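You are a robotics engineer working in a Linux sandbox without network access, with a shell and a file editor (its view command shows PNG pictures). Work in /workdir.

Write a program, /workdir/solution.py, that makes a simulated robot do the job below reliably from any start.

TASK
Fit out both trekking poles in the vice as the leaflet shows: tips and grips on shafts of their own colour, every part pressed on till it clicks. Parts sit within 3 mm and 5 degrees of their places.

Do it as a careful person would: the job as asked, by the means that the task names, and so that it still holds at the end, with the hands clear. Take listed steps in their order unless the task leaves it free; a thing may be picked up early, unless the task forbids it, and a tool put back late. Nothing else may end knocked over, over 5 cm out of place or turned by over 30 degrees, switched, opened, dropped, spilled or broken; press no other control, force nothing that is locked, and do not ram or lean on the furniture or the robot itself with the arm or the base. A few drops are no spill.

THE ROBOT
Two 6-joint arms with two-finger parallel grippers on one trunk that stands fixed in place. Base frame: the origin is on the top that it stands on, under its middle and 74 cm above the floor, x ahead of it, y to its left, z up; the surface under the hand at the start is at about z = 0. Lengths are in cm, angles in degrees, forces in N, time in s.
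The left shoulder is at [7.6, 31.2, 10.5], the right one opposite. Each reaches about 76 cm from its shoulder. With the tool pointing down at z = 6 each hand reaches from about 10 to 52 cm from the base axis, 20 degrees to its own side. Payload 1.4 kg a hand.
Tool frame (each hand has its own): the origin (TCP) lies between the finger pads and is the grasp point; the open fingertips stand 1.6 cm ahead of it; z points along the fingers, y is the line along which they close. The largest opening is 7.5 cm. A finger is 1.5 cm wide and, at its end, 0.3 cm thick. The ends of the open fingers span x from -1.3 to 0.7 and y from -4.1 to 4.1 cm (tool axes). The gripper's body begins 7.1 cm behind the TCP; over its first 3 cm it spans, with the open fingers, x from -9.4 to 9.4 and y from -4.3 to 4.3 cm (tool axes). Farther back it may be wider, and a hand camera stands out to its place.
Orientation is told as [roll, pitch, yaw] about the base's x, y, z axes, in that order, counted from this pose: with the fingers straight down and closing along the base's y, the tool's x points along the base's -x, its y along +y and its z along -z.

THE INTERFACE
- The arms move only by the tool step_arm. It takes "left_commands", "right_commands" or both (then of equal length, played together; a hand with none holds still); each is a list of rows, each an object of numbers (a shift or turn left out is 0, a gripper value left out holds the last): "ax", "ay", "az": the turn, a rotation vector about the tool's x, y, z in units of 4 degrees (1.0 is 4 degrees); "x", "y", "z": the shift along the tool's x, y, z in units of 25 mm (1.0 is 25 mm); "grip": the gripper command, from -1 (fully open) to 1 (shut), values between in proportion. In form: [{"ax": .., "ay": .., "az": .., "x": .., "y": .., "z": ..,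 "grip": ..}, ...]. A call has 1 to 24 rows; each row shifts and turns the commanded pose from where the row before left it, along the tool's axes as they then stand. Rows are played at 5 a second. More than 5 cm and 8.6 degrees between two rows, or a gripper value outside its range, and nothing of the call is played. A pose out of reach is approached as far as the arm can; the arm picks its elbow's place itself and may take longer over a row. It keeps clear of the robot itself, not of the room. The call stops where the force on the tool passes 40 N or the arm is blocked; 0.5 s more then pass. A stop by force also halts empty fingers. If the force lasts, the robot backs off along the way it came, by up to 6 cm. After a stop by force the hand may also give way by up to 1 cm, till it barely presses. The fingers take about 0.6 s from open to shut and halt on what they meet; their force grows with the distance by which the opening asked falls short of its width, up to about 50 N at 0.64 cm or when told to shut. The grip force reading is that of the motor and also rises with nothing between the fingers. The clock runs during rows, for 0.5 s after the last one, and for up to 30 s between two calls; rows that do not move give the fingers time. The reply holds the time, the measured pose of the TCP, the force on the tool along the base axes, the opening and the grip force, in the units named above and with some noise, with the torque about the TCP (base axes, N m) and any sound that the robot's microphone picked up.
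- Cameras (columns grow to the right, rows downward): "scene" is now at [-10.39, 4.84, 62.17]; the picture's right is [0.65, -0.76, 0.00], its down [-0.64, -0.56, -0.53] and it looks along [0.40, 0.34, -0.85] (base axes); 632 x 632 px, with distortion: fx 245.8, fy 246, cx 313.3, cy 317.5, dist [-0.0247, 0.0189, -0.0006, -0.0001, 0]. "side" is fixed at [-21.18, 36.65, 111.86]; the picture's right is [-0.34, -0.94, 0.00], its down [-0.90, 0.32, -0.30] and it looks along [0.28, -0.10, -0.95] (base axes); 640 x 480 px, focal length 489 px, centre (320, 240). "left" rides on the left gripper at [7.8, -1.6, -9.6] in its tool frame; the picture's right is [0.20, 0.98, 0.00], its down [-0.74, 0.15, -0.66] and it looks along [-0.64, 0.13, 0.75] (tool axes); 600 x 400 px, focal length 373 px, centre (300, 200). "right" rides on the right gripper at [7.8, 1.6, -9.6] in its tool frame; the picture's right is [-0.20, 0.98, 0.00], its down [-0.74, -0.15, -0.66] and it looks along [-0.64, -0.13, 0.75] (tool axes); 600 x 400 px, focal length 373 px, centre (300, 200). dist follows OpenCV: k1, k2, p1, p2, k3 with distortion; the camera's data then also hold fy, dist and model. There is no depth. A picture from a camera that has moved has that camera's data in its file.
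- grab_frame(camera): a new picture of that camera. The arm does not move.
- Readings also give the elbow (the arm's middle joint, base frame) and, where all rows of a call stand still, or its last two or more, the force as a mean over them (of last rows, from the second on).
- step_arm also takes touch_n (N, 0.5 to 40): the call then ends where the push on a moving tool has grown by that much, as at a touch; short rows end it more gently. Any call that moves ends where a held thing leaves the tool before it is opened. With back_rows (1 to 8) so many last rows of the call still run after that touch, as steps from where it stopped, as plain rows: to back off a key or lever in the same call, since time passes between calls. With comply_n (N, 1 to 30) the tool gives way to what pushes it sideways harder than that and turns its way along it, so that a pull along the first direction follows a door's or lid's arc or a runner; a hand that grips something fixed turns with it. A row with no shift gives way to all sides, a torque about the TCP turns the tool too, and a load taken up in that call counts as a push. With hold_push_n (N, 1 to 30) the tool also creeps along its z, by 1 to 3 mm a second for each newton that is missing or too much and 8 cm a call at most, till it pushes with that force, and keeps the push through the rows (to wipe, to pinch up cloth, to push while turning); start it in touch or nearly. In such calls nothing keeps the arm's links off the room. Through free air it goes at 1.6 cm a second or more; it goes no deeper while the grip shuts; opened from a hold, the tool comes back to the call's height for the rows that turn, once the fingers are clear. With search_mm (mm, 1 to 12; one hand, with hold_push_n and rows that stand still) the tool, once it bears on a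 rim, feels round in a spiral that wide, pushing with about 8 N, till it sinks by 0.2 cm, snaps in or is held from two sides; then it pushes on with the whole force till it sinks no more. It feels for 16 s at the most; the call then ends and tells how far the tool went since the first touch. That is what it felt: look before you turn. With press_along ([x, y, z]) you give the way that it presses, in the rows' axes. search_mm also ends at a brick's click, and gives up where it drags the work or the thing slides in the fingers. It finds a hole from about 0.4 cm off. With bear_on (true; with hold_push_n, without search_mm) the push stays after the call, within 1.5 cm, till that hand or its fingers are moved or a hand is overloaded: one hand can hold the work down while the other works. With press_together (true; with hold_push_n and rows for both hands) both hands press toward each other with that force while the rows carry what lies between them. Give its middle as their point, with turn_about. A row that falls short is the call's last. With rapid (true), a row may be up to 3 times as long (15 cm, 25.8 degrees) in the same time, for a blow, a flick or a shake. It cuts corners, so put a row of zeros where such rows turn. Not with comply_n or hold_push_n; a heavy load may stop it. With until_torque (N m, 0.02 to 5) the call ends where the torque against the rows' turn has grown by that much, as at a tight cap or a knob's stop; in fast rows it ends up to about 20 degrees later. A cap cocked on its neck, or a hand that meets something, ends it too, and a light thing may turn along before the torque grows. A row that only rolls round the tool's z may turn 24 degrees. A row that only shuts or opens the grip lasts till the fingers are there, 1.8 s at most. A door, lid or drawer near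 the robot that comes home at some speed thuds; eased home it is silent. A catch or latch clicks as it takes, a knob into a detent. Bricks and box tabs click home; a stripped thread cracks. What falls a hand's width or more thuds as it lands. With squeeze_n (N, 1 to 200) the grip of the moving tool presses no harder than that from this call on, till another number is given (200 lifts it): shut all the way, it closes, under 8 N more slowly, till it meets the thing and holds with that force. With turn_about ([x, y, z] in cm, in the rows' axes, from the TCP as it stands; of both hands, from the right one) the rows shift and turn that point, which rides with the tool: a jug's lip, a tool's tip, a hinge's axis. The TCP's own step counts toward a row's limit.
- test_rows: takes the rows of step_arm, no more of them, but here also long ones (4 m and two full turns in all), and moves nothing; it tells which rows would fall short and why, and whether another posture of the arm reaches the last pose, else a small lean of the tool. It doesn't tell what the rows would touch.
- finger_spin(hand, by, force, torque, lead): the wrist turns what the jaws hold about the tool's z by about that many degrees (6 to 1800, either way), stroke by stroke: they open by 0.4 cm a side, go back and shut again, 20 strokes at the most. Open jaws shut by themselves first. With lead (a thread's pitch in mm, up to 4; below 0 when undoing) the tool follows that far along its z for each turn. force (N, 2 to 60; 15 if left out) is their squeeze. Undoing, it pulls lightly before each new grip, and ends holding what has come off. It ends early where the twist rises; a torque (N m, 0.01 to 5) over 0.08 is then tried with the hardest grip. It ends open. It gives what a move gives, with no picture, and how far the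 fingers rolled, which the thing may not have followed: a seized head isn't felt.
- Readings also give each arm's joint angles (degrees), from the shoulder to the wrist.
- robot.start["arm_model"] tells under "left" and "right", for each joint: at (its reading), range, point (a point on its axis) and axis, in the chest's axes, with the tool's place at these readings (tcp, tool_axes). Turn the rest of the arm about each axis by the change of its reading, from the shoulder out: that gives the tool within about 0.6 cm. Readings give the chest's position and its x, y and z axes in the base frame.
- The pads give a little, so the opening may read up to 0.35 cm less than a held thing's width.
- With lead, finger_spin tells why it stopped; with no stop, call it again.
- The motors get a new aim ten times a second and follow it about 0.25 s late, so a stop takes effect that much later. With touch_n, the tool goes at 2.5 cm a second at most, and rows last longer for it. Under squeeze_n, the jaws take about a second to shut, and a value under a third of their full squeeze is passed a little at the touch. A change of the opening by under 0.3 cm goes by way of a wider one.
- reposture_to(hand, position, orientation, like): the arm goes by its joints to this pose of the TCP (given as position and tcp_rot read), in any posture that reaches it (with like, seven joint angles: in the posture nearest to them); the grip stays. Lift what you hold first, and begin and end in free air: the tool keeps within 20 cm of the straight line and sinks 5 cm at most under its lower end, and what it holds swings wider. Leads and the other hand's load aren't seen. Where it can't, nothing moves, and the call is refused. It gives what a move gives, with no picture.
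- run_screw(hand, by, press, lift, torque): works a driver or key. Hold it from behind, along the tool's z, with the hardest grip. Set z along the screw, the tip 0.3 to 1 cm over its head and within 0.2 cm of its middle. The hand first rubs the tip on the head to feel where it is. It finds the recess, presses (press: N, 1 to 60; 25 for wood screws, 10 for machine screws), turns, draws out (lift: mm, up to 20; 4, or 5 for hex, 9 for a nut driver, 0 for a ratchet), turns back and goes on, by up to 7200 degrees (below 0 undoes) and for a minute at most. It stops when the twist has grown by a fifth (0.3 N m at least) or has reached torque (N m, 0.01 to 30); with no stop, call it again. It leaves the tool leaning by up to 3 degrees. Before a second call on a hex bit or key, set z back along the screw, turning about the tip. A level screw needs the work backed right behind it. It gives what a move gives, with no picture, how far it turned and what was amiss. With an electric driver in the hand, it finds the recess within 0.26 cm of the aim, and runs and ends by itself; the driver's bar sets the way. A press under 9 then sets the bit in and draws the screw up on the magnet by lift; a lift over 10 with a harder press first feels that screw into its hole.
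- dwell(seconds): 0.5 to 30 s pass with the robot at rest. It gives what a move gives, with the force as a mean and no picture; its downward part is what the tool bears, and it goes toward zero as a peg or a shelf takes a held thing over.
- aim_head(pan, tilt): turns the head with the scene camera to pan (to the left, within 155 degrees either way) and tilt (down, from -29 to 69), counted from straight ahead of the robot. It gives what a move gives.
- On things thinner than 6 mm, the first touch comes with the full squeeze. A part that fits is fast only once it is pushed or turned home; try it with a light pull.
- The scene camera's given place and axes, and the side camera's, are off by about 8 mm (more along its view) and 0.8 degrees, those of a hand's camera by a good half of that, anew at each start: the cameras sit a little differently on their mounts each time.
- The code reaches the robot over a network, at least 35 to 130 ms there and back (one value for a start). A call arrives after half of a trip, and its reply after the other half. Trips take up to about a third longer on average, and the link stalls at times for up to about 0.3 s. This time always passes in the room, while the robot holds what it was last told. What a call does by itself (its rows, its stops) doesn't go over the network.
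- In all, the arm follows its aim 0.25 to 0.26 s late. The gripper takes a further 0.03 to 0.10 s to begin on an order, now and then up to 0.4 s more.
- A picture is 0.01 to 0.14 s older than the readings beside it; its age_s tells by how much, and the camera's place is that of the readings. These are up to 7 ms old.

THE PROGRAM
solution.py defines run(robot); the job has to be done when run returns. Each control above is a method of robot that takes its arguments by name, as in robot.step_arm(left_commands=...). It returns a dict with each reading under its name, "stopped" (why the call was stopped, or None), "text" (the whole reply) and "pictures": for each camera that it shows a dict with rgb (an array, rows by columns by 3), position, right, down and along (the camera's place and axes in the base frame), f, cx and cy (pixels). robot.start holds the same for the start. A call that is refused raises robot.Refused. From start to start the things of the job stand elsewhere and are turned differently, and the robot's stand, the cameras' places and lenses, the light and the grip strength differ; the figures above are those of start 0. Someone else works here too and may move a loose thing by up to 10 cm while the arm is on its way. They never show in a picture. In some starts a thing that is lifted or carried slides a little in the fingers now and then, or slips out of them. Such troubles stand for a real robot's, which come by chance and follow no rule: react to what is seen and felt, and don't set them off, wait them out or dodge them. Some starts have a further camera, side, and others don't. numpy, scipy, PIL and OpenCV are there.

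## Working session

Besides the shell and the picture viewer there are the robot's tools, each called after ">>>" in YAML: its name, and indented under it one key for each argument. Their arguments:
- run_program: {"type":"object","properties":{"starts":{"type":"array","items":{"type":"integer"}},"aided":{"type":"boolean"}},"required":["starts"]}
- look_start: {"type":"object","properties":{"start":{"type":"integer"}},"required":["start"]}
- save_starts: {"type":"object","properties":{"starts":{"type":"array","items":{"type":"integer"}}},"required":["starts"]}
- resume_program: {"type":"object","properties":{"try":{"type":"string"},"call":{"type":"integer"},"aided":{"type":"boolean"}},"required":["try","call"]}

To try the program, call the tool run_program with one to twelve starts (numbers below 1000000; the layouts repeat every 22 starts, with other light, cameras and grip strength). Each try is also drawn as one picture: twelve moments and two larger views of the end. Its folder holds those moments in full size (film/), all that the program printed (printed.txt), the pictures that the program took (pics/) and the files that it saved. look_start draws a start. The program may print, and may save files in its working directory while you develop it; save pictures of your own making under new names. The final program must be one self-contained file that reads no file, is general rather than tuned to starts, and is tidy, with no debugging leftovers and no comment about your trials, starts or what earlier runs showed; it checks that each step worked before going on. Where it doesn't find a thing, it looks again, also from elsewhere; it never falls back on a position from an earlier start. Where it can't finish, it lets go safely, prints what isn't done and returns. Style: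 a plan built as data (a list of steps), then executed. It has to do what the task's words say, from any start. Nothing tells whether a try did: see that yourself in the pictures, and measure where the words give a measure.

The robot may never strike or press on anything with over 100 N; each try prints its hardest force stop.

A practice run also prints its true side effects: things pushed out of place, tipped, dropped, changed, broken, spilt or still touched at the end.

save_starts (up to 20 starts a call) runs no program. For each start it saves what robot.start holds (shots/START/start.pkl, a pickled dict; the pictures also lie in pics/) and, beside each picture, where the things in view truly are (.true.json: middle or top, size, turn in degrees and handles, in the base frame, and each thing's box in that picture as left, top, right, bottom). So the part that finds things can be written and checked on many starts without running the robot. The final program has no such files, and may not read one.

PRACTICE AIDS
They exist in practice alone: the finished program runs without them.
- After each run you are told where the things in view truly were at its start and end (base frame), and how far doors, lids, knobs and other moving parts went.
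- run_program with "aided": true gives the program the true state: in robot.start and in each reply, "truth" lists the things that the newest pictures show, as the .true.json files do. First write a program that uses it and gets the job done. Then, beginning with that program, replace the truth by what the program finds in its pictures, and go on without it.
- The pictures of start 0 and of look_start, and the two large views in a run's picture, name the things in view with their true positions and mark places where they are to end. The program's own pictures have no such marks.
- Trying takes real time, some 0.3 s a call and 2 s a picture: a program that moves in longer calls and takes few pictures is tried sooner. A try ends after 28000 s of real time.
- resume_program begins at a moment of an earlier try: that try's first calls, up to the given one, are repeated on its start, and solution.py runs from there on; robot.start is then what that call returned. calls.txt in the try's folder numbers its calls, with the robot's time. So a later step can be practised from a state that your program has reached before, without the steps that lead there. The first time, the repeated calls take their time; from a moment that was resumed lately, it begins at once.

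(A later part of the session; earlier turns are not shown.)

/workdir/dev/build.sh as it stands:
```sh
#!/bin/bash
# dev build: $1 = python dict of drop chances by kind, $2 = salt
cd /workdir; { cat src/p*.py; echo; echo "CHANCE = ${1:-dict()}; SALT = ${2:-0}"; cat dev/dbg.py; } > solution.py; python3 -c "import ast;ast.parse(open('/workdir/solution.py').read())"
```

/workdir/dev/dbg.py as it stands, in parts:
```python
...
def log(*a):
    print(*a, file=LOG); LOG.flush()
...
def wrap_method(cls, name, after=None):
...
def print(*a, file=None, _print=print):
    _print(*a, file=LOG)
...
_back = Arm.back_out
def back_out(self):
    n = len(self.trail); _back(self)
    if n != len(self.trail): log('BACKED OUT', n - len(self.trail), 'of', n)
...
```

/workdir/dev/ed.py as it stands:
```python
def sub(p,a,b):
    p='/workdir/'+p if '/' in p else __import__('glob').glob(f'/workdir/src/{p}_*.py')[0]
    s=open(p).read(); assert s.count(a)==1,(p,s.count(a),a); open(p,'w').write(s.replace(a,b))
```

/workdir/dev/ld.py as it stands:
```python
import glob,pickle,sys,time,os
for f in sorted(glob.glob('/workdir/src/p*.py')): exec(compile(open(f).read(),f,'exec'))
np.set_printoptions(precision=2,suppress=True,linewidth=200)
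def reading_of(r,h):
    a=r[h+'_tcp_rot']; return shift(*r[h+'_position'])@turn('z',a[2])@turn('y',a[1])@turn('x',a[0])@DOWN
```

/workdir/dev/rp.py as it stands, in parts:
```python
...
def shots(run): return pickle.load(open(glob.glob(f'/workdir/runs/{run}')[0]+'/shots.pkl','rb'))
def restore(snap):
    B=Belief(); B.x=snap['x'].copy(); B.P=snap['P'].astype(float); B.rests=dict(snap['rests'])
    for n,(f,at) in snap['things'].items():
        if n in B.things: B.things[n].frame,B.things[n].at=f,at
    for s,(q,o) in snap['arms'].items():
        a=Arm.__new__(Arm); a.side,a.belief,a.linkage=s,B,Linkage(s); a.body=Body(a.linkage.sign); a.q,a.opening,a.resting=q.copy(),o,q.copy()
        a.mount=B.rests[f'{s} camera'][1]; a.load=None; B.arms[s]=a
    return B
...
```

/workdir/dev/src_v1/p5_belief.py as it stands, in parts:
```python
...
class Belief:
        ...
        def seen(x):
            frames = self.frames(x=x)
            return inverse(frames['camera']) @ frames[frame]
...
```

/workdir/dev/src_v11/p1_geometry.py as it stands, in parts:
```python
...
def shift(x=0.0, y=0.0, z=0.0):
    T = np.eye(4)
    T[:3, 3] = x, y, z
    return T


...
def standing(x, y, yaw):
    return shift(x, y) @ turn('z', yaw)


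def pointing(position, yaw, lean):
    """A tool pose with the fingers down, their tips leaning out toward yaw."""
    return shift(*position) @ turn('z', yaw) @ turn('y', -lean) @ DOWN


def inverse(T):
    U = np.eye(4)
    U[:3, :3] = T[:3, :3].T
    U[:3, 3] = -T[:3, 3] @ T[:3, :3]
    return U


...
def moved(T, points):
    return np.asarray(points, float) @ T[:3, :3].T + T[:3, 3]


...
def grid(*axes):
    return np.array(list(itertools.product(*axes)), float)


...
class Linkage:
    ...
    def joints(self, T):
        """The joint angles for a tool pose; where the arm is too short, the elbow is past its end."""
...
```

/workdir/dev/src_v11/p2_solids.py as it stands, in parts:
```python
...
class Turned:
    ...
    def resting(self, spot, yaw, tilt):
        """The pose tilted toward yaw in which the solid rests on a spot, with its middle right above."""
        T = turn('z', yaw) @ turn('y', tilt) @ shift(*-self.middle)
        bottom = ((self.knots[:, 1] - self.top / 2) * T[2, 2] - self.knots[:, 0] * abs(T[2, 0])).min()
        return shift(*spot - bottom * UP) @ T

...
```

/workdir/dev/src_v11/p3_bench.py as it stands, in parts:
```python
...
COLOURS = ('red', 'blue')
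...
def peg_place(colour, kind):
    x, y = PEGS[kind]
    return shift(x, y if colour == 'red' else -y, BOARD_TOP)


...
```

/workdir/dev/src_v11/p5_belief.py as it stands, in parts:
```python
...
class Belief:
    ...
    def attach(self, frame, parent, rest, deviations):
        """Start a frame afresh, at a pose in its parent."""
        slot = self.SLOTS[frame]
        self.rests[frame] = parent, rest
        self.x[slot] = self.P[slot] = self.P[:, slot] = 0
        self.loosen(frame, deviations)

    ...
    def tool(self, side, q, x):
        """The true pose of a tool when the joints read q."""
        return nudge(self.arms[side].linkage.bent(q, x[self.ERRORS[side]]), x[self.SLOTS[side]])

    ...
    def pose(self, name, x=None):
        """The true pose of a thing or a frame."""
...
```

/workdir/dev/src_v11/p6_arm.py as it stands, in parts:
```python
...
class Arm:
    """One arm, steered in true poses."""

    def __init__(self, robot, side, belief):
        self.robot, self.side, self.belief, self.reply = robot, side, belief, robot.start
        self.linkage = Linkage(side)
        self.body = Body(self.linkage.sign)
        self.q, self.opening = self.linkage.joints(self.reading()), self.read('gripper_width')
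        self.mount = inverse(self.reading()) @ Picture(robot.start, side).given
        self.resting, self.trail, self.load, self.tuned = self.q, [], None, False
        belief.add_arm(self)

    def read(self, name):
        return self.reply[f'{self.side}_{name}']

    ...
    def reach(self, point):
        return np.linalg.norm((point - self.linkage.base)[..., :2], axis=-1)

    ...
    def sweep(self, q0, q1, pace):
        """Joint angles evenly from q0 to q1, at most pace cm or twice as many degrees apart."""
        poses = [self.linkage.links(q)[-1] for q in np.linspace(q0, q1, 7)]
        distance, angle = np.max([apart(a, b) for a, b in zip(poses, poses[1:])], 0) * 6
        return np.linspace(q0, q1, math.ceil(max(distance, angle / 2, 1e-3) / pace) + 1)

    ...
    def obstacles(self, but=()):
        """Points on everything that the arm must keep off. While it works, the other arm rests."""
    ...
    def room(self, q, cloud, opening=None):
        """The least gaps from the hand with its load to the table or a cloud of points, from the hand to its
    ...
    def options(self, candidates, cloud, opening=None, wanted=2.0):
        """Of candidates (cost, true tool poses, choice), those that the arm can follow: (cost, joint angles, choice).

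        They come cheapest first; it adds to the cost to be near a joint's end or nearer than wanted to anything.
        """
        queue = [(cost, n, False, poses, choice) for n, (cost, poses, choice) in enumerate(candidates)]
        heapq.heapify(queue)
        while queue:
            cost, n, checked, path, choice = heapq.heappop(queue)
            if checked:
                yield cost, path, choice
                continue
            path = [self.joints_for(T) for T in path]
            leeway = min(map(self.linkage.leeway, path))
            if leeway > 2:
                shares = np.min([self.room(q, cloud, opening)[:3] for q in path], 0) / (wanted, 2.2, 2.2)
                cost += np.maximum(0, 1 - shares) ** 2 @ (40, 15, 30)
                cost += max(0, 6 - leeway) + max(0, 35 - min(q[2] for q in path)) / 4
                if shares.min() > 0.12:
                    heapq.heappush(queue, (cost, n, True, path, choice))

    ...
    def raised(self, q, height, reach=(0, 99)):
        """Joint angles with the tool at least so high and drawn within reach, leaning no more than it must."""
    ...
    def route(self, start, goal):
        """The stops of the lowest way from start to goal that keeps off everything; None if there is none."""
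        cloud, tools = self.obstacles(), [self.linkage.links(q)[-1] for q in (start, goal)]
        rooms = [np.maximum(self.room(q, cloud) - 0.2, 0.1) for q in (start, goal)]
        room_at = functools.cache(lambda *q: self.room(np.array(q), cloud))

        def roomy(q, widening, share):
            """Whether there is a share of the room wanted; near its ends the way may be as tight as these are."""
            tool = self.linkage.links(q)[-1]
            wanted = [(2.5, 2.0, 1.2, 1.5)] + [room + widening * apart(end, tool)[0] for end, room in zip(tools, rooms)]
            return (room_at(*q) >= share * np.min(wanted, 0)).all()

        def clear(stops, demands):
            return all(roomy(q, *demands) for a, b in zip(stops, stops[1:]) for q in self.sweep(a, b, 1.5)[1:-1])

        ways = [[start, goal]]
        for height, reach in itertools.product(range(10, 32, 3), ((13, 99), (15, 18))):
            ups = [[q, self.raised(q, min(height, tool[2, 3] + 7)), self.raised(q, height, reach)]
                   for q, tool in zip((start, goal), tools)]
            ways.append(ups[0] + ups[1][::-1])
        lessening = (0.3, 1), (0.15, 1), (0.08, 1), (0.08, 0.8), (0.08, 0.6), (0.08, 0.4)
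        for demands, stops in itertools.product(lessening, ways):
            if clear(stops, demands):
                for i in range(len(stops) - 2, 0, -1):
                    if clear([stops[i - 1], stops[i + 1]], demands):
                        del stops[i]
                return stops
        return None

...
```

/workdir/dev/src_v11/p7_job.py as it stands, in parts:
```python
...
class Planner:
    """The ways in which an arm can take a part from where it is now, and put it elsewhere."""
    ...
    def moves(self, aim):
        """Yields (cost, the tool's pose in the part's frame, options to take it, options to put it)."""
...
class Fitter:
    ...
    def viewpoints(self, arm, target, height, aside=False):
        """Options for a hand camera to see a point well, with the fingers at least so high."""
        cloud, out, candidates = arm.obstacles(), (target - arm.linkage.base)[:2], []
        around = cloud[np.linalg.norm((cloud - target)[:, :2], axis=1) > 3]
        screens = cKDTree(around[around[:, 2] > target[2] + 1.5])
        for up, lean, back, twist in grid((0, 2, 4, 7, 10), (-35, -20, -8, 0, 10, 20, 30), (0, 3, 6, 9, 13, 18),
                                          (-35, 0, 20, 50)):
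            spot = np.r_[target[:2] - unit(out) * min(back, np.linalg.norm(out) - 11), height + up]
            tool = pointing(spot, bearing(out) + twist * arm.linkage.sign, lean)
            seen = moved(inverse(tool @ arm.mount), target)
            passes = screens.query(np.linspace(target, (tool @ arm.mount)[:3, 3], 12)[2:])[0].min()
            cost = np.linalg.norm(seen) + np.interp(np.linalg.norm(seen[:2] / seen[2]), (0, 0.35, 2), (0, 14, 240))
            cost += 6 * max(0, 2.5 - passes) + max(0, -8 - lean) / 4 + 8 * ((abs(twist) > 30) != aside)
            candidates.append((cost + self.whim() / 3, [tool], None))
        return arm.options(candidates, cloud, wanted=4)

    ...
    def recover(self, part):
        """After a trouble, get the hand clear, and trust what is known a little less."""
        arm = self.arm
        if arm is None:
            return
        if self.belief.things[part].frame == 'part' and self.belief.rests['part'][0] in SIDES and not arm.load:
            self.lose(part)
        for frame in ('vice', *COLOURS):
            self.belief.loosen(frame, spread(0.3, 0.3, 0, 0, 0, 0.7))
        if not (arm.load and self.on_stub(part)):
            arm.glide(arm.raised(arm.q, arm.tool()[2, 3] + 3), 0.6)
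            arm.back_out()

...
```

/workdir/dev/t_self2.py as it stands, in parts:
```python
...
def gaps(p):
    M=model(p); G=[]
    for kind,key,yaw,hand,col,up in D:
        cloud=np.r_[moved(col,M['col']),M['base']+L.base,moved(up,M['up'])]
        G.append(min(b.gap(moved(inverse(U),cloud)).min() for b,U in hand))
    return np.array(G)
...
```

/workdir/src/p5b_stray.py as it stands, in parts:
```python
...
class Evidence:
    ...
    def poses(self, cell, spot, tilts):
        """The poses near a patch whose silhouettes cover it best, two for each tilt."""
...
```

View /workdir/dev/m0.png

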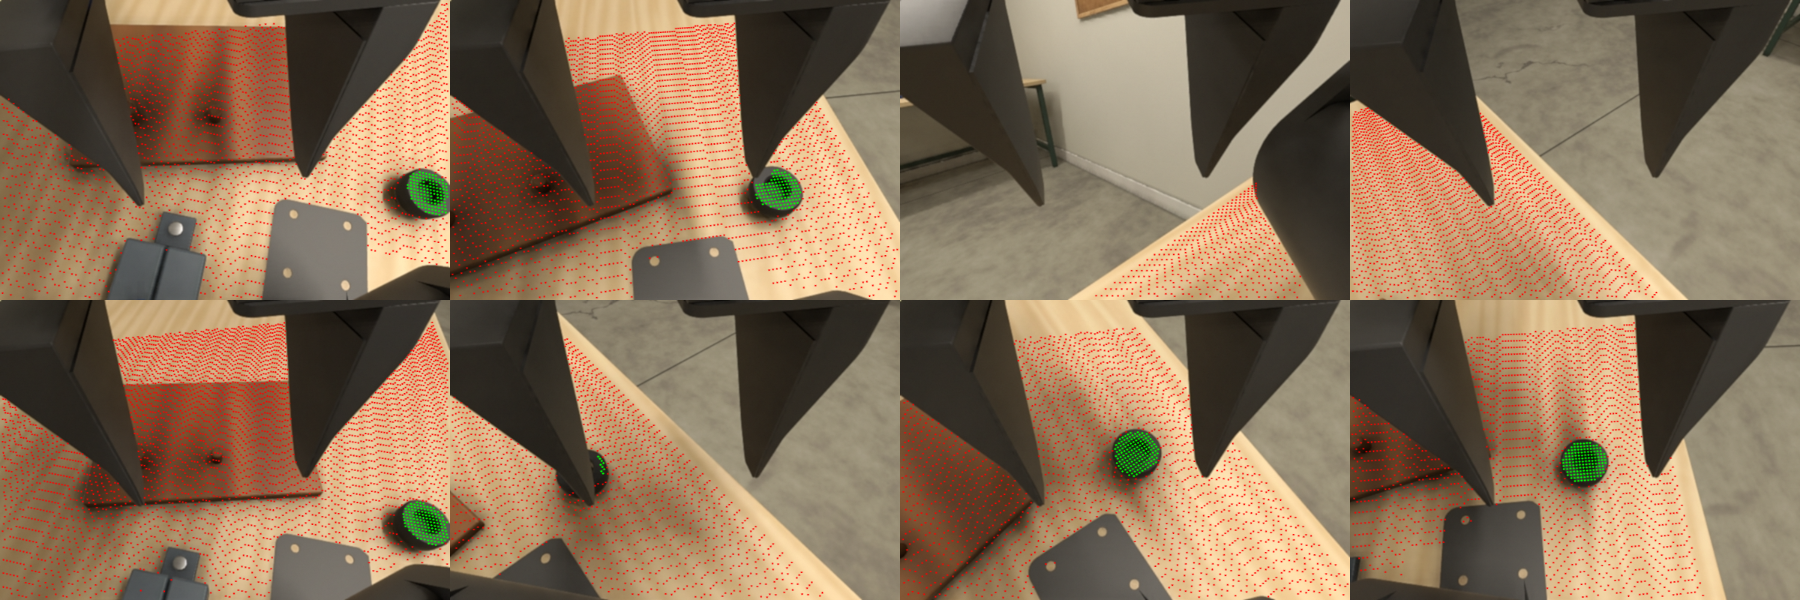

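```bash
cd /workdir && python3 - <<'E'
exec(open('dev/ed.py').read())
sub('p6','''    """One arm, steered in true poses."""
''','''    """One arm, steered in true poses."""

    # However tight the work is, the hand stays this far from its own arm.
    OWN_GAP = 1.2
''')
sub('p6','''                shares = np.min([self.room(q, cloud, opening)[:3] for q in path], 0) / (wanted, 2.2, 2.2)
''','''                gaps = np.min([self.room(q, cloud, opening)[:3] for q in path], 0)
                shares = gaps / (wanted, 2.2, 2.2)
''')
sub('p6','''                if shares.min() > 0.12:
''','''                if shares.min() > 0.12 and gaps[1] > self.OWN_GAP:
''')
sub('p6','''        room_at = functools.cache(lambda *q: self.room(np.array(q), cloud))
''','''        room_at = functools.cache(lambda *q: self.room(np.array(q), cloud))
        least = 0, min(self.OWN_GAP - 0.2, *(room[1] for room in rooms)), 0, 0
''')
sub('p6','''            return (room_at(*q) >= share * np.min(wanted, 0)).all()
''','''            return (room_at(*q) >= np.maximum(share * np.min(wanted, 0), least)).all()
''')
sub('p6','''    def back_out(self):
''','''    def lift(self, by):
        """Draw the hand up gently from what is beside the fingers, unless that takes it too near its own arm."""
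        goal = self.raised(self.q, self.tool()[2, 3] + by)
        if self.room(goal, self.obstacles())[1] > self.OWN_GAP:
            self.glide(goal, 0.6, touch_n=20)

    def back_out(self):
''')
sub('p7','''            arm.glide(arm.raised(arm.q, arm.tool()[2, 3] + 3), 0.6)
''','''            arm.lift(3)
''')
sub('p7','''            seen = moved(inverse(tool @ arm.mount), target)
''','''            seen = moved(inverse(tool @ arm.mount), target)
            if (np.abs(seen[:2]) > seen[2] * np.array([0.75, 0.5])).any():
                continue
''')
E
cat >> dev/dbg.py <<'E'
_glide = Arm.glide
def glide(self, goal, *a, **k):
    cloud = self.obstacles(); g = np.min([self.room(q, cloud) for q in self.sweep(self.q, goal, 1.5)], 0) if 'leaflet' in self.belief.rests else np.ones(4) * 9
    if g[1] < 1.5: log('TIGHT own gap %.2f' % g[1], self.q, goal)
    return _glide(self, goal, *a, **k)
Arm.glide = glide
wrap_method(Arm, 'lift')
_first = Arm.first_allowed
def first_allowed(self, *a, **k):
    out = _first(self, *a, **k)
    if out is None: log('NONE allowed')
    return out
Arm.first_allowed = first_allowed
E
cat dev/t_near.py; cat dev/t_tight2.py | head -40; cat dev/tr.sh; cat dev/sum.sh
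```

```text
__name__='x'; exec(open('/workdir/dev/t_plan.py').read())
R,f=start(20); f.survey(); f.belief.attach('vice','base',standing(16,-27,0),np.zeros(6)); arm=f.arms[1]; arm.opening=6.4
stub=f.stub('blue basket'); cloud=Planner(arm,'blue basket').around_stub
for lean in range(0,36,5):
    row=[]
    for tw in (-70,-56,-42,-28,-14,0,14,28,42,56,70):
        hand=holding(1.2,lean); P=[standing(*stub[:2],arm.facing(stub)+tw)@shift(z=z)@hand for z in (14.5,13.4,6.5)]
        L=arm.linkage; E=f.belief.x[f.belief.ERRORS['right']]
        def J(T):
            t=L.joints(inverse(L.stand(E))@T); return t-L.play(t,E)
        Q=[J(T) for T in P]; r=arm.room(Q[2],cloud)
        row.append('%3.0f/%4.1f/%4.1f'%(L.leeway(Q[0]),r[0],r[1]))
    print(lean,' '.join(row))
print(Q[0],Q[2])
exec(open('/workdir/dev/rp.py').read())
for run,i,part in (('019_start15',34,'blue tip'),('018_start25',41,'blue tip'),('018_start25',48,'blue tip'),('018_start25',61,'blue tip'),('019_start20',31,'red tip')):
    B,pic,s=load(run,i); print(run,i,end=' ')
    for arm in B.arms.values():
        if arm.reach(B.pose(part)[:3,3])>55: continue
        P=Planner(arm,part)
        for aim in range(4):
            m=sorted(P.moves(aim),key=lambda m:m[0])
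            if m: t=next(m[0][2]); print(arm.side,aim,'cost %.0f'%m[0][0],'hold %.1f'%m[0][1][2,3],np.array(t[2]),arm.room(t[1][1],P.around_source,t[2][1]),end=' | '); break
    print()
#!/bin/bash
# one line per run: the troubles
for d in "$@"; do echo "$(basename $d): $(grep -E '^(red|blue) \w+: |^Could|^Not|^While|MOVED|Traceback|INJECTED' $d/log.txt | cut -c1-70 | uniq -c | sed 's/^ *1 //; s/^ *//' | tr '\n' ';' | cut -c1-700)"; done
#!/bin/bash
# short story of a run from each trouble on: everything but the single calls and fits
python3 - "$@" <<'P'
import sys,re
on=False;last=None;w=int(sys.argv[2]) if len(sys.argv)>2 else 130;pic=''
for l in open(sys.argv[1]+'/log.txt'):
    m=re.match(r'    pic(\d+)',l)
    if m: pic=m.group(1)
    if re.match(r'  #|route|    pic\d+ |press|measure|  refused|TROUBLE|take|recover|mount|confirm|seek|lose|examine|spot.*True|set_down',l): continue
    l=re.sub(r' +',' ',l.replace('array','').replace('BELIEF','B').replace('TRUE','T')).strip()
    l=re.sub(r'\[ ','[',l); l=re.sub(r'foot -?\d+\.\d+ ','',l); l=re.sub(r', \[[-\d\., ]*\]\)$',')',l)
    if re.match(r'(red|blue) \w+:|INJ',l): on=True
    if l.startswith('HOME'): 
        on=False; continue
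    if (on or not re.match(r'B |choose',l)) and l!=last: print(pic,l[:w])
    last=l
P
```

```bash
cd /workdir && cat > dev/t_v2.py <<'E'
exec(open('/workdir/dev/rp.py').read())
def fitter(B):
    f=Fitter.__new__(Fitter); f.belief=B; f.arms=list(B.arms.values()); f.arm=None; f.troubles=0; return f
mode=sys.argv[1]
if mode=='views':
  for d in sorted(glob.glob('/workdir/runs/03[34]_*')):
    run=d.split('/')[-1]; S=shots(run); B=restore(S[20]['before']); f=fitter(B); row=[]
    for a in f.arms: a.resting=a.linkage.joints(standing(*a.linkage.base[:2],42*a.linkage.sign)@pointing((29,0,22),0,15))
    for arm in f.arms:
        spots=grid((0,),np.arange(-13,7)*arm.linkage.sign,(4,)); W=moved(B.pose('vice'),spots)
        T=[(W[np.abs(arm.reach(W)-r).argmin()],h) for h,r in ((17,21),(13,14))]
        T+=[(moved(B.pose(c),peg_place(c,k)[:3,3]/2),17) for c in COLOURS for k in ('tip','cap') if arm.reach(B.pose(c)[:3,3])<42]
        for t,h in T:
            o=next(f.viewpoints(arm,t,h),None)
            if o is None: row.append('NONE'); continue
            s=moved(inverse(B.tool(arm.side,o[1][0],B.x)@arm.mount),t); row.append('%.2f'%abs(s[1]/s[2]))
    print(run,' '.join(row)); shots.cache_clear()
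else:
  B=restore(shots('034_start106')[-1]['before']); f=fitter(B); print(B.pose('vice')[:3,3])
  for a in f.arms: a.resting=a.linkage.joints(standing(*a.linkage.base[:2],42*a.linkage.sign)@pointing((29,0,22),0,15))
  part='blue cap'; th=B.things[part]; th.frame,th.at='part',shift(); sgn=np.sign(B.pose('vice')[1,3]); B.rests['blue']=B.rests['red']=('base',standing(35,-sgn*45,0))
  for x in range(12,-7,-3):
    row=''
    for y in range(12,50,3):
        B.attach('part','base',th.shape.resting(np.array([x,sgn*y,0.]),0,180),np.zeros(6))
        if abs(x-6)<5.5 and abs(y-30)<11.5: row+=' ## '; continue
        r=''
        for g in (0.26,1.2):
            Arm.OWN_GAP=g
            r+='+' if any(next(Planner(a,part).moves(aim),None) for a in f.arms for aim in (2,3)) else '.'
        row+=' '+r+' '
    print('%3d'%x,row,flush=True)
E
export OMP_NUM_THREADS=1; (timeout 560 python3 dev/t_v2.py views > /tmp/v1.txt 2>&1 &) ; timeout 560 python3 dev/t_v2.py map; cat /tmp/v1.txt
```

```text
[ 16.39 -17.51   0.  ]
 12  ++  ++  ++  ..  ..  ..  ..  ..  ..  ++  ++  ++  ++ 
  9  ++  ++  ++  ##  ##  ##  ##  ##  ##  ##  ++  ++  ++ 
  6  ++  ++  ++  ##  ##  ##  ##  ##  ##  ##  +.  ++  ++ 
  3  ++  ++  ++  ##  ##  ##  ##  ##  ##  ##  ++  ++  ++ 
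  0  ++  ++  ++  ++  +.  +.  ..  +.  +.  ++  ++  ++  ++ 
 -3  ++  ++  ++  ++  ++  ++  ++  ++  ++  ++  ++  ++  ++ 
 -6  ++  ++  ++  ++  ++  ++  ++  ++  ++  ++  ++  ++  ++ 
033_start100 0.29 0.38 0.15 0.15 0.08 0.07 0.35 0.35
033_start101 0.30 0.39 0.26 0.26 0.05 0.05 0.08 0.07 0.35 0.35
033_start102 0.08 0.11 0.23 0.35 0.27 0.21 0.26 0.16 0.26 0.22
033_start91 0.08 0.26 0.34 0.45 0.27 0.19 0.42 0.40
033_start92 0.29 0.34 0.34 0.34 0.08 0.08 0.26 0.26
033_start93 0.08 0.27 0.15 0.15 0.29 0.26 0.34 0.26 0.26 0.26
033_start94 0.08 0.27 0.29 0.29 0.18 0.20 0.35 0.26
033_start95 0.08 0.27 0.15 0.26 0.17 0.38 0.27 0.24
033_start96 0.27 0.18 0.34 0.26 0.08 0.07 0.35 0.26
033_start97 0.37 0.33 0.26 0.26 0.08 0.07 0.23 0.34
033_start98 0.37 0.32 0.44 0.43 0.16 0.16 0.08 0.07 0.26 0.25
033_start99 0.26 0.19 0.34 0.34 0.16 0.16 0.08 0.07 0.35 0.35
034_start100 0.18 0.13 0.15 0.15 0.08 0.07 0.35 0.35
034_start103 0.08 0.27 0.24 0.35 0.27 0.20 0.34 0.35
034_start104 0.08 0.27 0.35 0.35 0.30 0.27 0.06 0.16 0.35 0.35
034_start105 0.08 0.27 0.34 0.45 0.27 0.20 0.34 0.34
034_start106 0.08 0.27 0.34 0.46 0.27 0.19 0.35 0.31
034_start107 0.29 0.32 0.34 0.34 0.16 0.16 0.08 0.07 0.35 0.16
034_start108 0.08 0.03 0.26 0.15 0.27 0.20 0.16 0.16 0.26 0.26
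034_start109 0.08 0.27 0.26 0.16 0.27 0.21 0.45 0.45
034_start121 0.27 0.19 0.34 0.34 0.16 0.16 0.08 0.07 0.35 0.35
034_start122 0.18 0.12 0.15 0.15 0.08 0.08 0.35 0.35
034_start123 0.27 0.20 0.25 0.25 0.08 0.07 0.35 0.35
034_start124 0.08 0.03 0.23 0.26 0.27 0.21 0.25 0.16 0.25 0.25
```

```bash
cd /workdir && dev/build.sh "dict(cap=.6,basket=.35,foot=.2,tip=.1,grip=.1)" 7
```

```text
(no output)
```

>>> run_program:
  starts: [226,125,126,127,128,129,130,131]
  aided: true

```text
start 226: the program ran to its end; ended at 877 s after 644 calls; force stops 0; side effects: none; picture: runs/037_start226/film.png
truly, at the start (base frame, cm): red pole tip middle [25.8, 11.0, 4.6], turned -72.0 degrees; mud basket middle [29.2, 18.4, 1.8], turned -72.0 degrees; rubber foot middle [23.0, 16.4, 2.8], turned -72.0 degrees; red pole grip middle [32.0, 13.0, 7.0], turned -72.0 degrees; grip cap middle [19.5, 11.6, 2.0], turned -72.0 degrees; blue pole tip middle [15.2, -44.9, 4.6], turned -76.0 degrees; mud basket middle [22.0, -49.3, 1.8], turned -76.0 degrees; rubber foot middle [15.7, -50.9, 2.8], turned -76.0 degrees; blue pole grip middle [21.5, -43.2, 7.0], turned -76.0 degrees; grip cap middle [10.2, -48.7, 2.0], turned -76.0 degrees; right peg board middle [16.9, -47.5, 1.3], turned -76.0 degrees; left peg board middle [25.8, 14.2, 1.3], turned -72.0 degrees
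truly, at the end (base frame, cm): red pole tip middle [16.0, -3.6, 9.4], turned -11.0 degrees; mud basket middle [16.0, -3.5, 7.8], turned 142.0 degrees; rubber foot middle [16.1, -3.6, 12.4], turned 9.0 degrees; red pole grip middle [16.0, -12.5, 10.5], turned -71.0 degrees; grip cap middle [16.0, -12.5, 16.5], turned -77.0 degrees; blue pole tip middle [16.0, -21.5, 9.5], turned 79.0 degrees; mud basket middle [16.0, -21.5, 7.9], turned 8.0 degrees; rubber foot middle [16.1, -21.5, 12.5], turned 23.0 degrees; blue pole grip middle [16.0, -30.5, 10.5], turned -66.0 degrees; grip cap middle [16.0, -30.5, 16.5], turned 81.0 degrees; leaflet middle [43.3, -18.3, 13.3], turned -85.0 degrees; right peg board middle [16.9, -47.5, 1.3], turned -76.0 degrees; left peg board middle [25.8, 14.2, 1.3], turned -72.0 degrees

start 125: the program ran to its end; ended at 786 s after 597 calls; force stops 0; side effects: none; picture: runs/037_start125/film.png
truly, at the start (base frame, cm): red pole tip middle [21.7, 13.8, 4.6], turned -98.0 degrees; mud basket middle [28.0, 19.0, 1.8], turned -98.0 degrees; rubber foot middle [21.5, 19.9, 2.8], turned -98.0 degrees; red pole grip middle [28.1, 13.0, 7.0], turned -98.0 degrees; grip cap middle [16.3, 17.1, 2.0], turned -98.0 degrees; blue pole tip middle [3.1, -46.5, 4.6], turned -81.0 degrees; mud basket middle [9.4, -51.5, 1.8], turned -81.0 degrees; rubber foot middle [3.0, -52.5, 2.8], turned -81.0 degrees; blue pole grip middle [9.5, -45.5, 7.0], turned -81.0 degrees; grip cap middle [-2.3, -49.8, 2.0], turned -81.0 degrees; leaflet middle [39.0, -28.0, 13.3], turned -81.0 degrees; left peg board middle [23.1, 16.7, 1.3], turned -98.0 degrees; right peg board middle [4.5, -49.3, 1.3], turned -81.0 degrees
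truly, at the end (base frame, cm): red pole tip middle [16.0, -3.5, 9.5], turned -20.0 degrees; mud basket middle [16.0, -3.5, 7.9], turned 131.0 degrees; rubber foot middle [16.0, -3.5, 12.5], turned -94.0 degrees; red pole grip middle [16.0, -12.5, 10.5], turned -99.0 degrees; grip cap middle [16.0, -12.5, 16.5], turned 69.0 degrees; blue pole tip middle [16.0, -21.5, 9.4], turned 165.0 degrees; mud basket middle [16.0, -21.5, 7.9], turned 6.0 degrees; rubber foot middle [16.1, -21.4, 12.5], turned 23.0 degrees; blue pole grip middle [16.0, -30.5, 10.5], turned -13.0 degrees; grip cap middle [16.0, -30.5, 16.5], turned 49.0 degrees; leaflet middle [39.0, -28.0, 13.3], turned -81.0 degrees; left peg board middle [23.1, 16.7, 1.3], turned -98.0 degrees; right peg board middle [4.5, -49.2, 1.3], turned -81.0 degrees

start 126: the program ran to its end; ended at 566 s after 482 calls; force stops 0; side effects: none; picture: runs/037_start126/film.png
truly, at the start (base frame, cm): red pole tip middle [13.5, 8.1, 4.6], turned -87.0 degrees; mud basket middle [18.7, 14.3, 1.8], turned -87.0 degrees; rubber foot middle [12.2, 14.0, 2.8], turned -87.0 degrees; red pole grip middle [20.0, 8.4, 7.0], turned -87.0 degrees; grip cap middle [7.6, 10.3, 2.0], turned -87.0 degrees; blue pole tip middle [4.6, -45.7, 4.6], turned -106.0 degrees; mud basket middle [8.2, -53.0, 1.8], turned -106.0 degrees; rubber foot middle [1.9, -51.1, 2.8], turned -106.0 degrees; blue pole grip middle [10.8, -47.5, 7.0], turned -106.0 degrees; grip cap middle [-1.7, -46.4, 2.0], turned -106.0 degrees; leaflet middle [40.1, -8.1, 13.3], turned -87.0 degrees; left peg board middle [14.3, 11.1, 1.3], turned -87.0 degrees; right peg board middle [4.7, -48.8, 1.3], turned -106.0 degrees
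truly, at the end (base frame, cm): red pole tip middle [16.0, -3.4, 9.4], turned -20.0 degrees; mud basket middle [16.0, -3.5, 7.8], turned -85.0 degrees; rubber foot middle [16.1, -3.4, 12.4], turned -86.0 degrees; red pole grip middle [16.0, -12.5, 10.5], turned -83.0 degrees; grip cap middle [16.0, -12.5, 16.5], turned -122.0 degrees; blue pole tip middle [16.1, -21.4, 9.4], turned 80.0 degrees; mud basket middle [16.0, -21.5, 7.8], turned -122.0 degrees; rubber foot middle [16.1, -21.4, 12.4], turned 29.0 degrees; blue pole grip middle [16.0, -30.5, 10.5], turned -42.0 degrees; grip cap middle [16.0, -30.5, 16.5], turned 40.0 degrees; leaflet middle [40.1, -8.1, 13.3], turned -87.0 degrees; left peg board middle [14.3, 11.1, 1.3], turned -87.0 degrees; right peg board middle [4.7, -48.8, 1.3], turned -106.0 degrees

start 127: the program ran to its end; ended at 571 s after 493 calls; force stops 0; side effects: none; picture: runs/037_start127/film.png
truly, at the start (base frame, cm): red pole tip middle [14.3, 10.8, 4.6], turned -100.0 degrees; mud basket middle [20.8, 15.8, 1.8], turned -100.0 degrees; rubber foot middle [14.4, 16.9, 2.8], turned -100.0 degrees; red pole grip middle [20.7, 9.7, 7.0], turned -100.0 degrees; grip cap middle [9.1, 14.3, 2.0], turned -100.0 degrees; blue pole tip middle [9.7, -47.4, 4.6], turned -94.0 degrees; mud basket middle [14.8, -53.8, 1.8], turned -94.0 degrees; rubber foot middle [8.3, -53.4, 2.8], turned -94.0 degrees; blue pole grip middle [16.2, -47.9, 7.0], turned -94.0 degrees; grip cap middle [3.7, -49.5, 2.0], turned -94.0 degrees; leaflet middle [39.5, -21.1, 13.3], turned -83.0 degrees; right peg board middle [10.5, -50.5, 1.3], turned -94.0 degrees; left peg board middle [15.8, 13.6, 1.3], turned -100.0 degrees
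truly, at the end (base frame, cm): red pole tip middle [16.0, -3.5, 9.4], turned -24.0 degrees; mud basket middle [16.0, -3.5, 7.8], turned -103.0 degrees; rubber foot middle [16.0, -3.5, 12.4], turned -96.0 degrees; red pole grip middle [16.0, -12.5, 10.5], turned -109.0 degrees; grip cap middle [16.0, -12.5, 16.5], turned -69.0 degrees; blue pole tip middle [16.0, -21.5, 9.4], turned 80.0 degrees; mud basket middle [16.0, -21.5, 7.8], turned -25.0 degrees; rubber foot middle [16.0, -21.5, 12.4], turned 24.0 degrees; blue pole grip middle [16.0, -30.5, 10.5], turned -51.0 degrees; grip cap middle [16.0, -30.5, 16.5], turned -54.0 degrees; leaflet middle [39.5, -21.1, 13.3], turned -83.0 degrees; left peg board middle [15.9, 13.7, 1.3], turned -100.0 degrees; right peg board middle [10.5, -50.5, 1.3], turned -94.0 degrees

start 128: the program ran to its end; ended at 589 s after 479 calls; force stops 0; side effects: none; picture: runs/037_start128/film.png
truly, at the start (base frame, cm): red pole tip middle [11.6, 10.5, 4.6], turned -100.0 degrees; mud basket middle [18.0, 15.5, 1.8], turned -100.0 degrees; rubber foot middle [11.6, 16.6, 2.8], turned -100.0 degrees; red pole grip middle [18.0, 9.4, 7.0], turned -100.0 degrees; grip cap middle [6.3, 14.0, 2.0], turned -100.0 degrees; blue pole tip middle [10.3, -47.1, 4.6], turned -80.0 degrees; mud basket middle [16.7, -52.1, 1.8], turned -80.0 degrees; rubber foot middle [10.3, -53.2, 2.8], turned -80.0 degrees; blue pole grip middle [16.7, -46.0, 7.0], turned -80.0 degrees; grip cap middle [5.0, -50.5, 2.0], turned -80.0 degrees; right peg board middle [11.8, -49.9, 1.3], turned -80.0 degrees; leaflet middle [41.8, -7.6, 13.3], turned -99.0 degrees; left peg board middle [13.1, 13.3, 1.3], turned -100.0 degrees
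truly, at the end (base frame, cm): red pole tip middle [16.0, -3.5, 9.4], turned -154.0 degrees; mud basket middle [16.0, -3.5, 7.9], turned -105.0 degrees; rubber foot middle [16.0, -3.4, 12.5], turned -75.0 degrees; red pole grip middle [16.0, -12.5, 10.5], turned -105.0 degrees; grip cap middle [16.0, -12.5, 16.5], turned -175.0 degrees; blue pole tip middle [16.1, -21.5, 9.5], turned 148.0 degrees; mud basket middle [16.0, -21.5, 7.9], turned 5.0 degrees; rubber foot middle [16.1, -21.5, 12.5], turned 28.0 degrees; blue pole grip middle [16.0, -30.5, 10.5], turned -55.0 degrees; grip cap middle [16.0, -30.5, 16.5], turned -24.0 degrees; right peg board middle [11.8, -49.9, 1.3], turned -80.0 degrees; left peg board middle [13.0, 13.3, 1.3], turned -100.0 degrees

start 129: the program ran to its end; ended at 1233 s after 973 calls; force stops 0; side effects: none; picture: runs/037_start129/film.png
truly, at the start (base frame, cm): red pole tip middle [4.8, 48.6, 4.6], turned -76.0 degrees; mud basket middle [8.7, 55.7, 1.8], turned -76.0 degrees; rubber foot middle [2.4, 54.1, 2.8], turned -76.0 degrees; red pole grip middle [11.1, 50.1, 7.0], turned -76.0 degrees; grip cap middle [-1.4, 49.6, 2.0], turned -76.0 degrees; blue pole tip middle [21.6, -5.5, 4.6], turned -93.0 degrees; mud basket middle [26.8, -11.7, 1.8], turned -93.0 degrees; rubber foot middle [20.3, -11.4, 2.8], turned -93.0 degrees; blue pole grip middle [28.1, -5.7, 7.0], turned -93.0 degrees; grip cap middle [15.7, -7.7, 2.0], turned -93.0 degrees; leaflet middle [44.5, 31.9, 13.3], turned -107.0 degrees; right peg board middle [22.5, -8.5, 1.3], turned -93.0 degrees; left peg board middle [5.1, 51.7, 1.3], turned -76.0 degrees
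truly, at the end (base frame, cm): red pole tip middle [16.0, 36.5, 9.4], turned 180.0 degrees; mud basket middle [16.0, 36.5, 7.8], turned -97.0 degrees; rubber foot middle [16.0, 36.5, 12.4], turned -25.0 degrees; red pole grip middle [16.0, 27.5, 10.5], turned -153.0 degrees; grip cap middle [16.0, 27.5, 16.5], turned 153.0 degrees; blue pole tip middle [16.0, 18.5, 9.4], turned -7.0 degrees; mud basket middle [16.0, 18.5, 7.8], turned -79.0 degrees; rubber foot middle [16.0, 18.4, 12.4], turned -83.0 degrees; blue pole grip middle [16.0, 9.5, 10.5], turned -98.0 degrees; grip cap middle [16.0, 9.5, 16.5], turned -93.0 degrees; left peg board middle [5.1, 51.7, 1.3], turned -76.0 degrees; leaflet middle [44.5, 31.9, 13.3], turned -107.0 degrees

start 130: the program ran to its end; ended at 784 s after 616 calls; force stops 0; side effects: none; picture: runs/037_start130/film.png
truly, at the start (base frame, cm): red pole tip middle [21.9, 3.3, 4.6], turned -105.0 degrees; mud basket middle [28.7, 7.7, 1.8], turned -105.0 degrees; rubber foot middle [22.5, 9.3, 2.8], turned -105.0 degrees; red pole grip middle [28.2, 1.6, 7.0], turned -105.0 degrees; grip cap middle [16.9, 7.2, 2.0], turned -105.0 degrees; blue pole tip middle [2.4, -53.8, 4.6], turned -87.0 degrees; mud basket middle [8.2, -59.5, 1.8], turned -87.0 degrees; rubber foot middle [1.7, -59.8, 2.8], turned -87.0 degrees; blue pole grip middle [8.9, -53.4, 7.0], turned -87.0 degrees; grip cap middle [-3.3, -56.5, 2.0], turned -87.0 degrees; leaflet middle [39.9, -33.2, 13.3], turned -82.0 degrees; left peg board middle [23.6, 5.9, 1.3], turned -105.0 degrees; right peg board middle [3.6, -56.7, 1.3], turned -87.0 degrees
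truly, at the end (base frame, cm): red pole tip middle [16.0, -13.4, 9.5], turned -174.0 degrees; mud basket middle [16.0, -13.5, 7.9], turned -84.0 degrees; rubber foot middle [16.1, -13.4, 12.5], turned -106.0 degrees; red pole grip middle [16.0, -22.5, 10.5], turned -159.0 degrees; grip cap middle [16.0, -22.5, 16.5], turned -100.0 degrees; blue pole tip middle [16.0, -31.5, 9.4], turned 77.0 degrees; mud basket middle [16.0, -31.5, 7.8], turned -20.0 degrees; rubber foot middle [15.9, -31.5, 12.4], turned -26.0 degrees; blue pole grip middle [16.0, -40.5, 10.5], turned -74.0 degrees; grip cap middle [16.0, -40.5, 16.5], turned -47.0 degrees; leaflet middle [39.9, -33.2, 13.3], turned -82.0 degrees; left peg board middle [23.7, 5.9, 1.3], turned -105.0 degrees; right peg board middle [3.5, -56.7, 1.3], turned -87.0 degrees

start 131: the program ran to its end; ended at 2304 s after 1543 calls; force stops 0; side effects: none; picture: runs/037_start131/film.png
truly, at the start (base frame, cm): red pole tip middle [26.3, 8.4, 4.6], turned -76.0 degrees; mud basket middle [30.3, 15.5, 1.8], turned -76.0 degrees; rubber foot middle [23.9, 14.0, 2.8], turned -76.0 degrees; red pole grip middle [32.6, 9.9, 7.0], turned -76.0 degrees; grip cap middle [20.1, 9.4, 2.0], turned -76.0 degrees; blue pole tip middle [5.6, -45.0, 4.6], turned -84.0 degrees; mud basket middle [11.7, -50.4, 1.8], turned -84.0 degrees; rubber foot middle [5.2, -51.0, 2.8], turned -84.0 degrees; blue pole grip middle [12.1, -44.3, 7.0], turned -84.0 degrees; grip cap middle [0.1, -48.0, 2.0], turned -84.0 degrees; leaflet middle [38.7, -24.4, 13.3], turned -81.0 degrees; left peg board middle [26.6, 11.5, 1.3], turned -76.0 degrees; right peg board middle [6.9, -47.9, 1.3], turned -84.0 degrees
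truly, at the end (base frame, cm): red pole tip middle [16.0, -3.5, 9.5], turned -20.0 degrees; mud basket middle [16.0, -3.5, 7.9], turned 159.0 degrees; rubber foot middle [16.0, -3.5, 12.5], turned -75.0 degrees; red pole grip middle [16.0, -12.5, 10.5], turned -72.0 degrees; grip cap middle [27.4, -20.3, 1.8], turned -73.0 degrees; blue pole tip middle [16.0, -21.5, 9.4], turned 71.0 degrees; mud basket middle [16.0, -21.5, 7.8], turned 5.0 degrees; rubber foot middle [16.0, -21.5, 12.4], turned 23.0 degrees; blue pole grip middle [16.0, -30.5, 10.5], turned 134.0 degrees; grip cap middle [0.1, -48.0, 2.0], turned -84.0 degrees; right peg board middle [6.9, -47.9, 1.3], turned -84.0 degrees; left peg board middle [26.6, 11.5, 1.3], turned -76.0 degrees; leaflet middle [38.7, -24.4, 13.3], turned -81.0 degrees
```

```bash
cd /workdir && cat src/p*.py > solution.py; dev/tr.sh runs/037* | cut -c1-600; for d in runs/037*; do echo $d $(grep -c TIGHT $d/log.txt) $(grep TIGHT $d/log.txt | awk '{print $4}' | sort -n | head -3) NONE $(grep -c "NONE allowed" $d/log.txt) views $(grep -c evidence $d/log.txt); done; dev/sum.sh runs/037_start131 120 | grep -v "^[0-9]* \(next\|patches\|NONE\|lift\|TIGHT\)" | tail -70
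```

```text
037_start125: INJECTED DROP at row 1;red foot: it has slipped out of the fingers;INJECTED DROP at row 3;red cap: it has slipped out of the fingers;INJECTED DROP at row 1;blue cap: it has slipped out of the fingers;
037_start126: INJECTED DROP at row 5;blue basket: it has slipped out of the fingers;INJECTED DROP at row 2;red foot: it has slipped out of the fingers;
037_start127: INJECTED DROP at row 14;blue basket: it has slipped out of the fingers;INJECTED DROP at row 5;red cap: it has slipped out of the fingers;INJECTED DROP at row 0;blue cap: it has slipped out of the fingers;
037_start128: red foot: there was no way to put it anywhere;INJECTED DROP at row 10;red cap: it has slipped out of the fingers;INJECTED DROP at row 2;blue cap: it has slipped out of the fingers;
037_start129: INJECTED DROP at row 0;blue tip: it has slipped out of the fingers;INJECTED DROP at row 13;red basket: it has slipped out of the fingers;INJECTED DROP at row 11;red foot: it has slipped out of the fingers;blue foot: it has slipped out of the fingers;INJECTED DROP at row 3;blue foot: it has slipped out of the fingers;INJECTED DROP at row 2;red cap: it has slipped out of the fingers;INJECTED DROP at row 1;blue cap: it has slipped out of the fingers;
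037_start130: INJECTED DROP at row 9;2 red cap: it has slipped out of the fingers;INJECTED DROP at row 1;blue cap: it has slipped out of the fingers;
037_start131: INJECTED DROP at row 6;blue tip: it has slipped out of the fingers;INJECTED DROP at row 6;red basket: it has slipped out of the fingers;INJECTED DROP at row 2;blue grip: it has slipped out of the fingers;2 blue grip: the arm was stopped: stopped in row 3 (right hand): the for;INJECTED DROP at row 7;red cap: it has slipped out of the fingers;3 red cap: it is nowhere to be seen;Could not fit the red cap: it is nowhere to be seen.;Not done: fit the red cap, fit the blue cap, take the hands clear;
037_start226: INJECTED DROP at row 0;red foot: it has slipped out of the fingers;2 red foot: it is not where it should be;2 blue cap: it has slipped out of the fingers;
runs/037_start125 0 NONE 6 views 4
runs/037_start126 0 NONE 0 views 3
runs/037_start127 0 NONE 0 views 4
runs/037_start128 0 NONE 4 views 4
runs/037_start129 1 1.46 NONE 21 views 7
runs/037_start130 0 NONE 5 views 5
runs/037_start131 6 1.24 1.25 1.28 NONE 26 views 151
runs/037_start226 0 NONE 6 views 6
35 choose blue tip right lean -55 hold 5.8 twist 1 roll 0
39 B blue tip [26.76 -58.39 3.64] tilt 95.8 T ([27.1, -58.6, 3.7], 96)
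41 B blue tip [23.88 -37.64 3.59] tilt 0.3 T ([23.8, -37.9, 3.6], 0)
42 B blue tip [23.72 -37.55 3.56] tilt 0.1 T ([23.8, -37.9, 3.6], 0)
42 choose blue tip right lean 0 hold 3.3 twist -28 roll 0
46 B blue tip [23.78 -37.64 6.44] tilt 0.1 T ([23.9, -37.9, 6.5], 0)
49 B blue tip [16.05 -21.07 9.37] tilt 0.4 T ([16.0, -21.5, 9.4], 0)
50 choose red basket left lean 0 hold 2.1 twist 98 roll 0
51 choose red basket left lean -0 hold 2.1 twist 98 roll 0
55 B red basket [30.55 15.92 4.73] tilt 1.1 T ([30.3, 15.4, 4.7], 0)
55 INJECTED DROP at row 6
55 red basket: it has slipped out of the fingers
59 B red basket [21.51 6.54 2.3 ] tilt 21.4 T ([21.4, 6.0, 2.1], 17)
59 choose red basket right lean 5 hold 2.1 twist 36 roll 0
63 B red basket [21.65 6.74 5.02] tilt 18.2 T ([21.5, 6.2, 4.9], 17)
67 B red basket [16.04 -3.09 7.9 ] tilt 0.2 T ([16.0, -3.5, 7.9], 0)
68 choose blue basket right lean 0 hold 2.1 twist 28 roll 0
73 B blue basket [11.39 -50. 4.74] tilt 1.7 T ([11.7, -50.4, 4.7], 1)
80 B blue basket [15.94 -21.05 7.8 ] tilt 0.5 T ([16.0, -21.5, 7.8], 1)
81 choose red foot right lean 10 hold 3.1 twist -0 roll 0
87 B red foot [24.2 14.53 5.99] tilt 1.0 T ([24.0, 14.0, 6.0], 0)
89 straighten red foot
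90 B red foot [16.12 -2.94 12.35] tilt 0.7 T ([16.0, -3.5, 12.5], 0)
91 choose blue foot right lean 20 hold 3.1 twist 28 roll 0
96 B blue foot [5.01 -50.67 5.87] tilt 0.8 T ([5.3, -51.0, 5.9], 0)
98 straighten blue foot
102 B blue foot [15.92 -21.07 12.28] tilt 1.1 T ([16.0, -21.5, 12.4], 0)
103 choose red grip right lean 20 hold 6.6 twist -0 roll 0
110 B red grip [32.81 10.23 9.89] tilt 0.3 T ([32.6, 9.8, 9.9], 0)
113 B red grip [15.93 -12.12 10.33] tilt 0.1 T ([16.0, -12.5, 10.5], 0)
114 choose blue grip right lean 15 hold 6.6 twist -28 roll 0
119 B blue grip [11.87 -43.87 9.86] tilt 0.5 T ([12.1, -44.3, 9.8], 0)
119 INJECTED DROP at row 2
119 blue grip: it has slipped out of the fingers
123 B blue grip [17.68 -36.96 1.94] tilt 90.8 T ([17.7, -37.4, 2.2], 96)
123 choose blue grip right lean 75 hold 8.0 twist 92 roll 0
124 blue grip: the arm was stopped: stopped in row 3 (right hand): the force on the tool changed by as much as was asked; th
125 B blue grip [17.57 -37.05 1.93] tilt 93.4 T ([17.7, -37.4, 2.2], 96)
125 choose blue grip right lean 75 hold 8.0 twist 92 roll 0
126 blue grip: the arm was stopped: stopped in row 3 (right hand): the force on the tool changed by as much as was asked; th
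127 B blue grip [17.55 -37.09 2.01] tilt 94.1 T ([17.7, -37.4, 2.2], 96)
127 choose blue grip right lean 120 hold 2.8 twist 92 roll 0
131 B blue grip [17.64 -37.26 5.1 ] tilt 95.7 T ([17.6, -37.6, 5.1], 96)
133 B blue grip [26.84 -58.72 1.75] tilt 90.7 T ([27.0, -58.9, 1.7], 91)
134 B blue grip [26.79 -58.7 1.72] tilt 91.0 T ([27.0, -58.9, 1.7], 91)
134 choose blue grip right lean 60 hold 6.0 twist -99 roll 0
138 B blue grip [27.01 -58.64 4.6 ] tilt 90.3 T ([27.0, -59.0, 4.4], 91)
140 B blue grip [26.9 -58.7 5.8] tilt 0.1 T ([27.1, -59.0, 6.0], 0)
141 B blue grip [26.98 -58.73 5.87] tilt 0.0 T ([27.1, -59.0, 6.0], 0)
141 choose blue grip right lean 25 hold 6.5 twist -0 roll 0
145 B blue grip [26.86 -58.69 8.9 ] tilt 0.9 T ([27.1, -58.9, 8.9], 0)
147 B blue grip [26.91 -58.73 5.9 ] tilt 0.2 T ([27.1, -59.1, 6.0], 0)
148 B blue grip [27.02 -58.81 5.9 ] tilt 0.0 T ([27.1, -59.1, 6.0], 0)
148 choose blue grip right lean 20 hold 6.6 twist -0 roll 0
152 B blue grip [26.93 -58.8 8.81] tilt 0.6 T ([27.1, -59.1, 8.8], 1)
155 B blue grip [15.98 -30.1 10.4 ] tilt 0.5 T ([16.0, -30.5, 10.5], 0)
156 choose red cap right lean 15 hold 2.0 twist -21 roll 0
157 choose red cap right lean 15 hold 2.0 twist -14 roll 0
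161 B red cap [20.5 10.07 4.78] tilt 0.6 T ([20.1, 9.5, 4.8], 0)
161 INJECTED DROP at row 7
161 red cap: it has slipped out of the fingers
169 overview
256 red cap: it is nowhere to be seen
264 overview
355 red cap: it is nowhere to be seen
363 overview
454 red cap: it is nowhere to be seen
454 Could not fit the red cap: it is nowhere to be seen.
454 Not done: fit the red cap, fit the blue cap, take the hands clear
454 real time 2148.9430112838745
```

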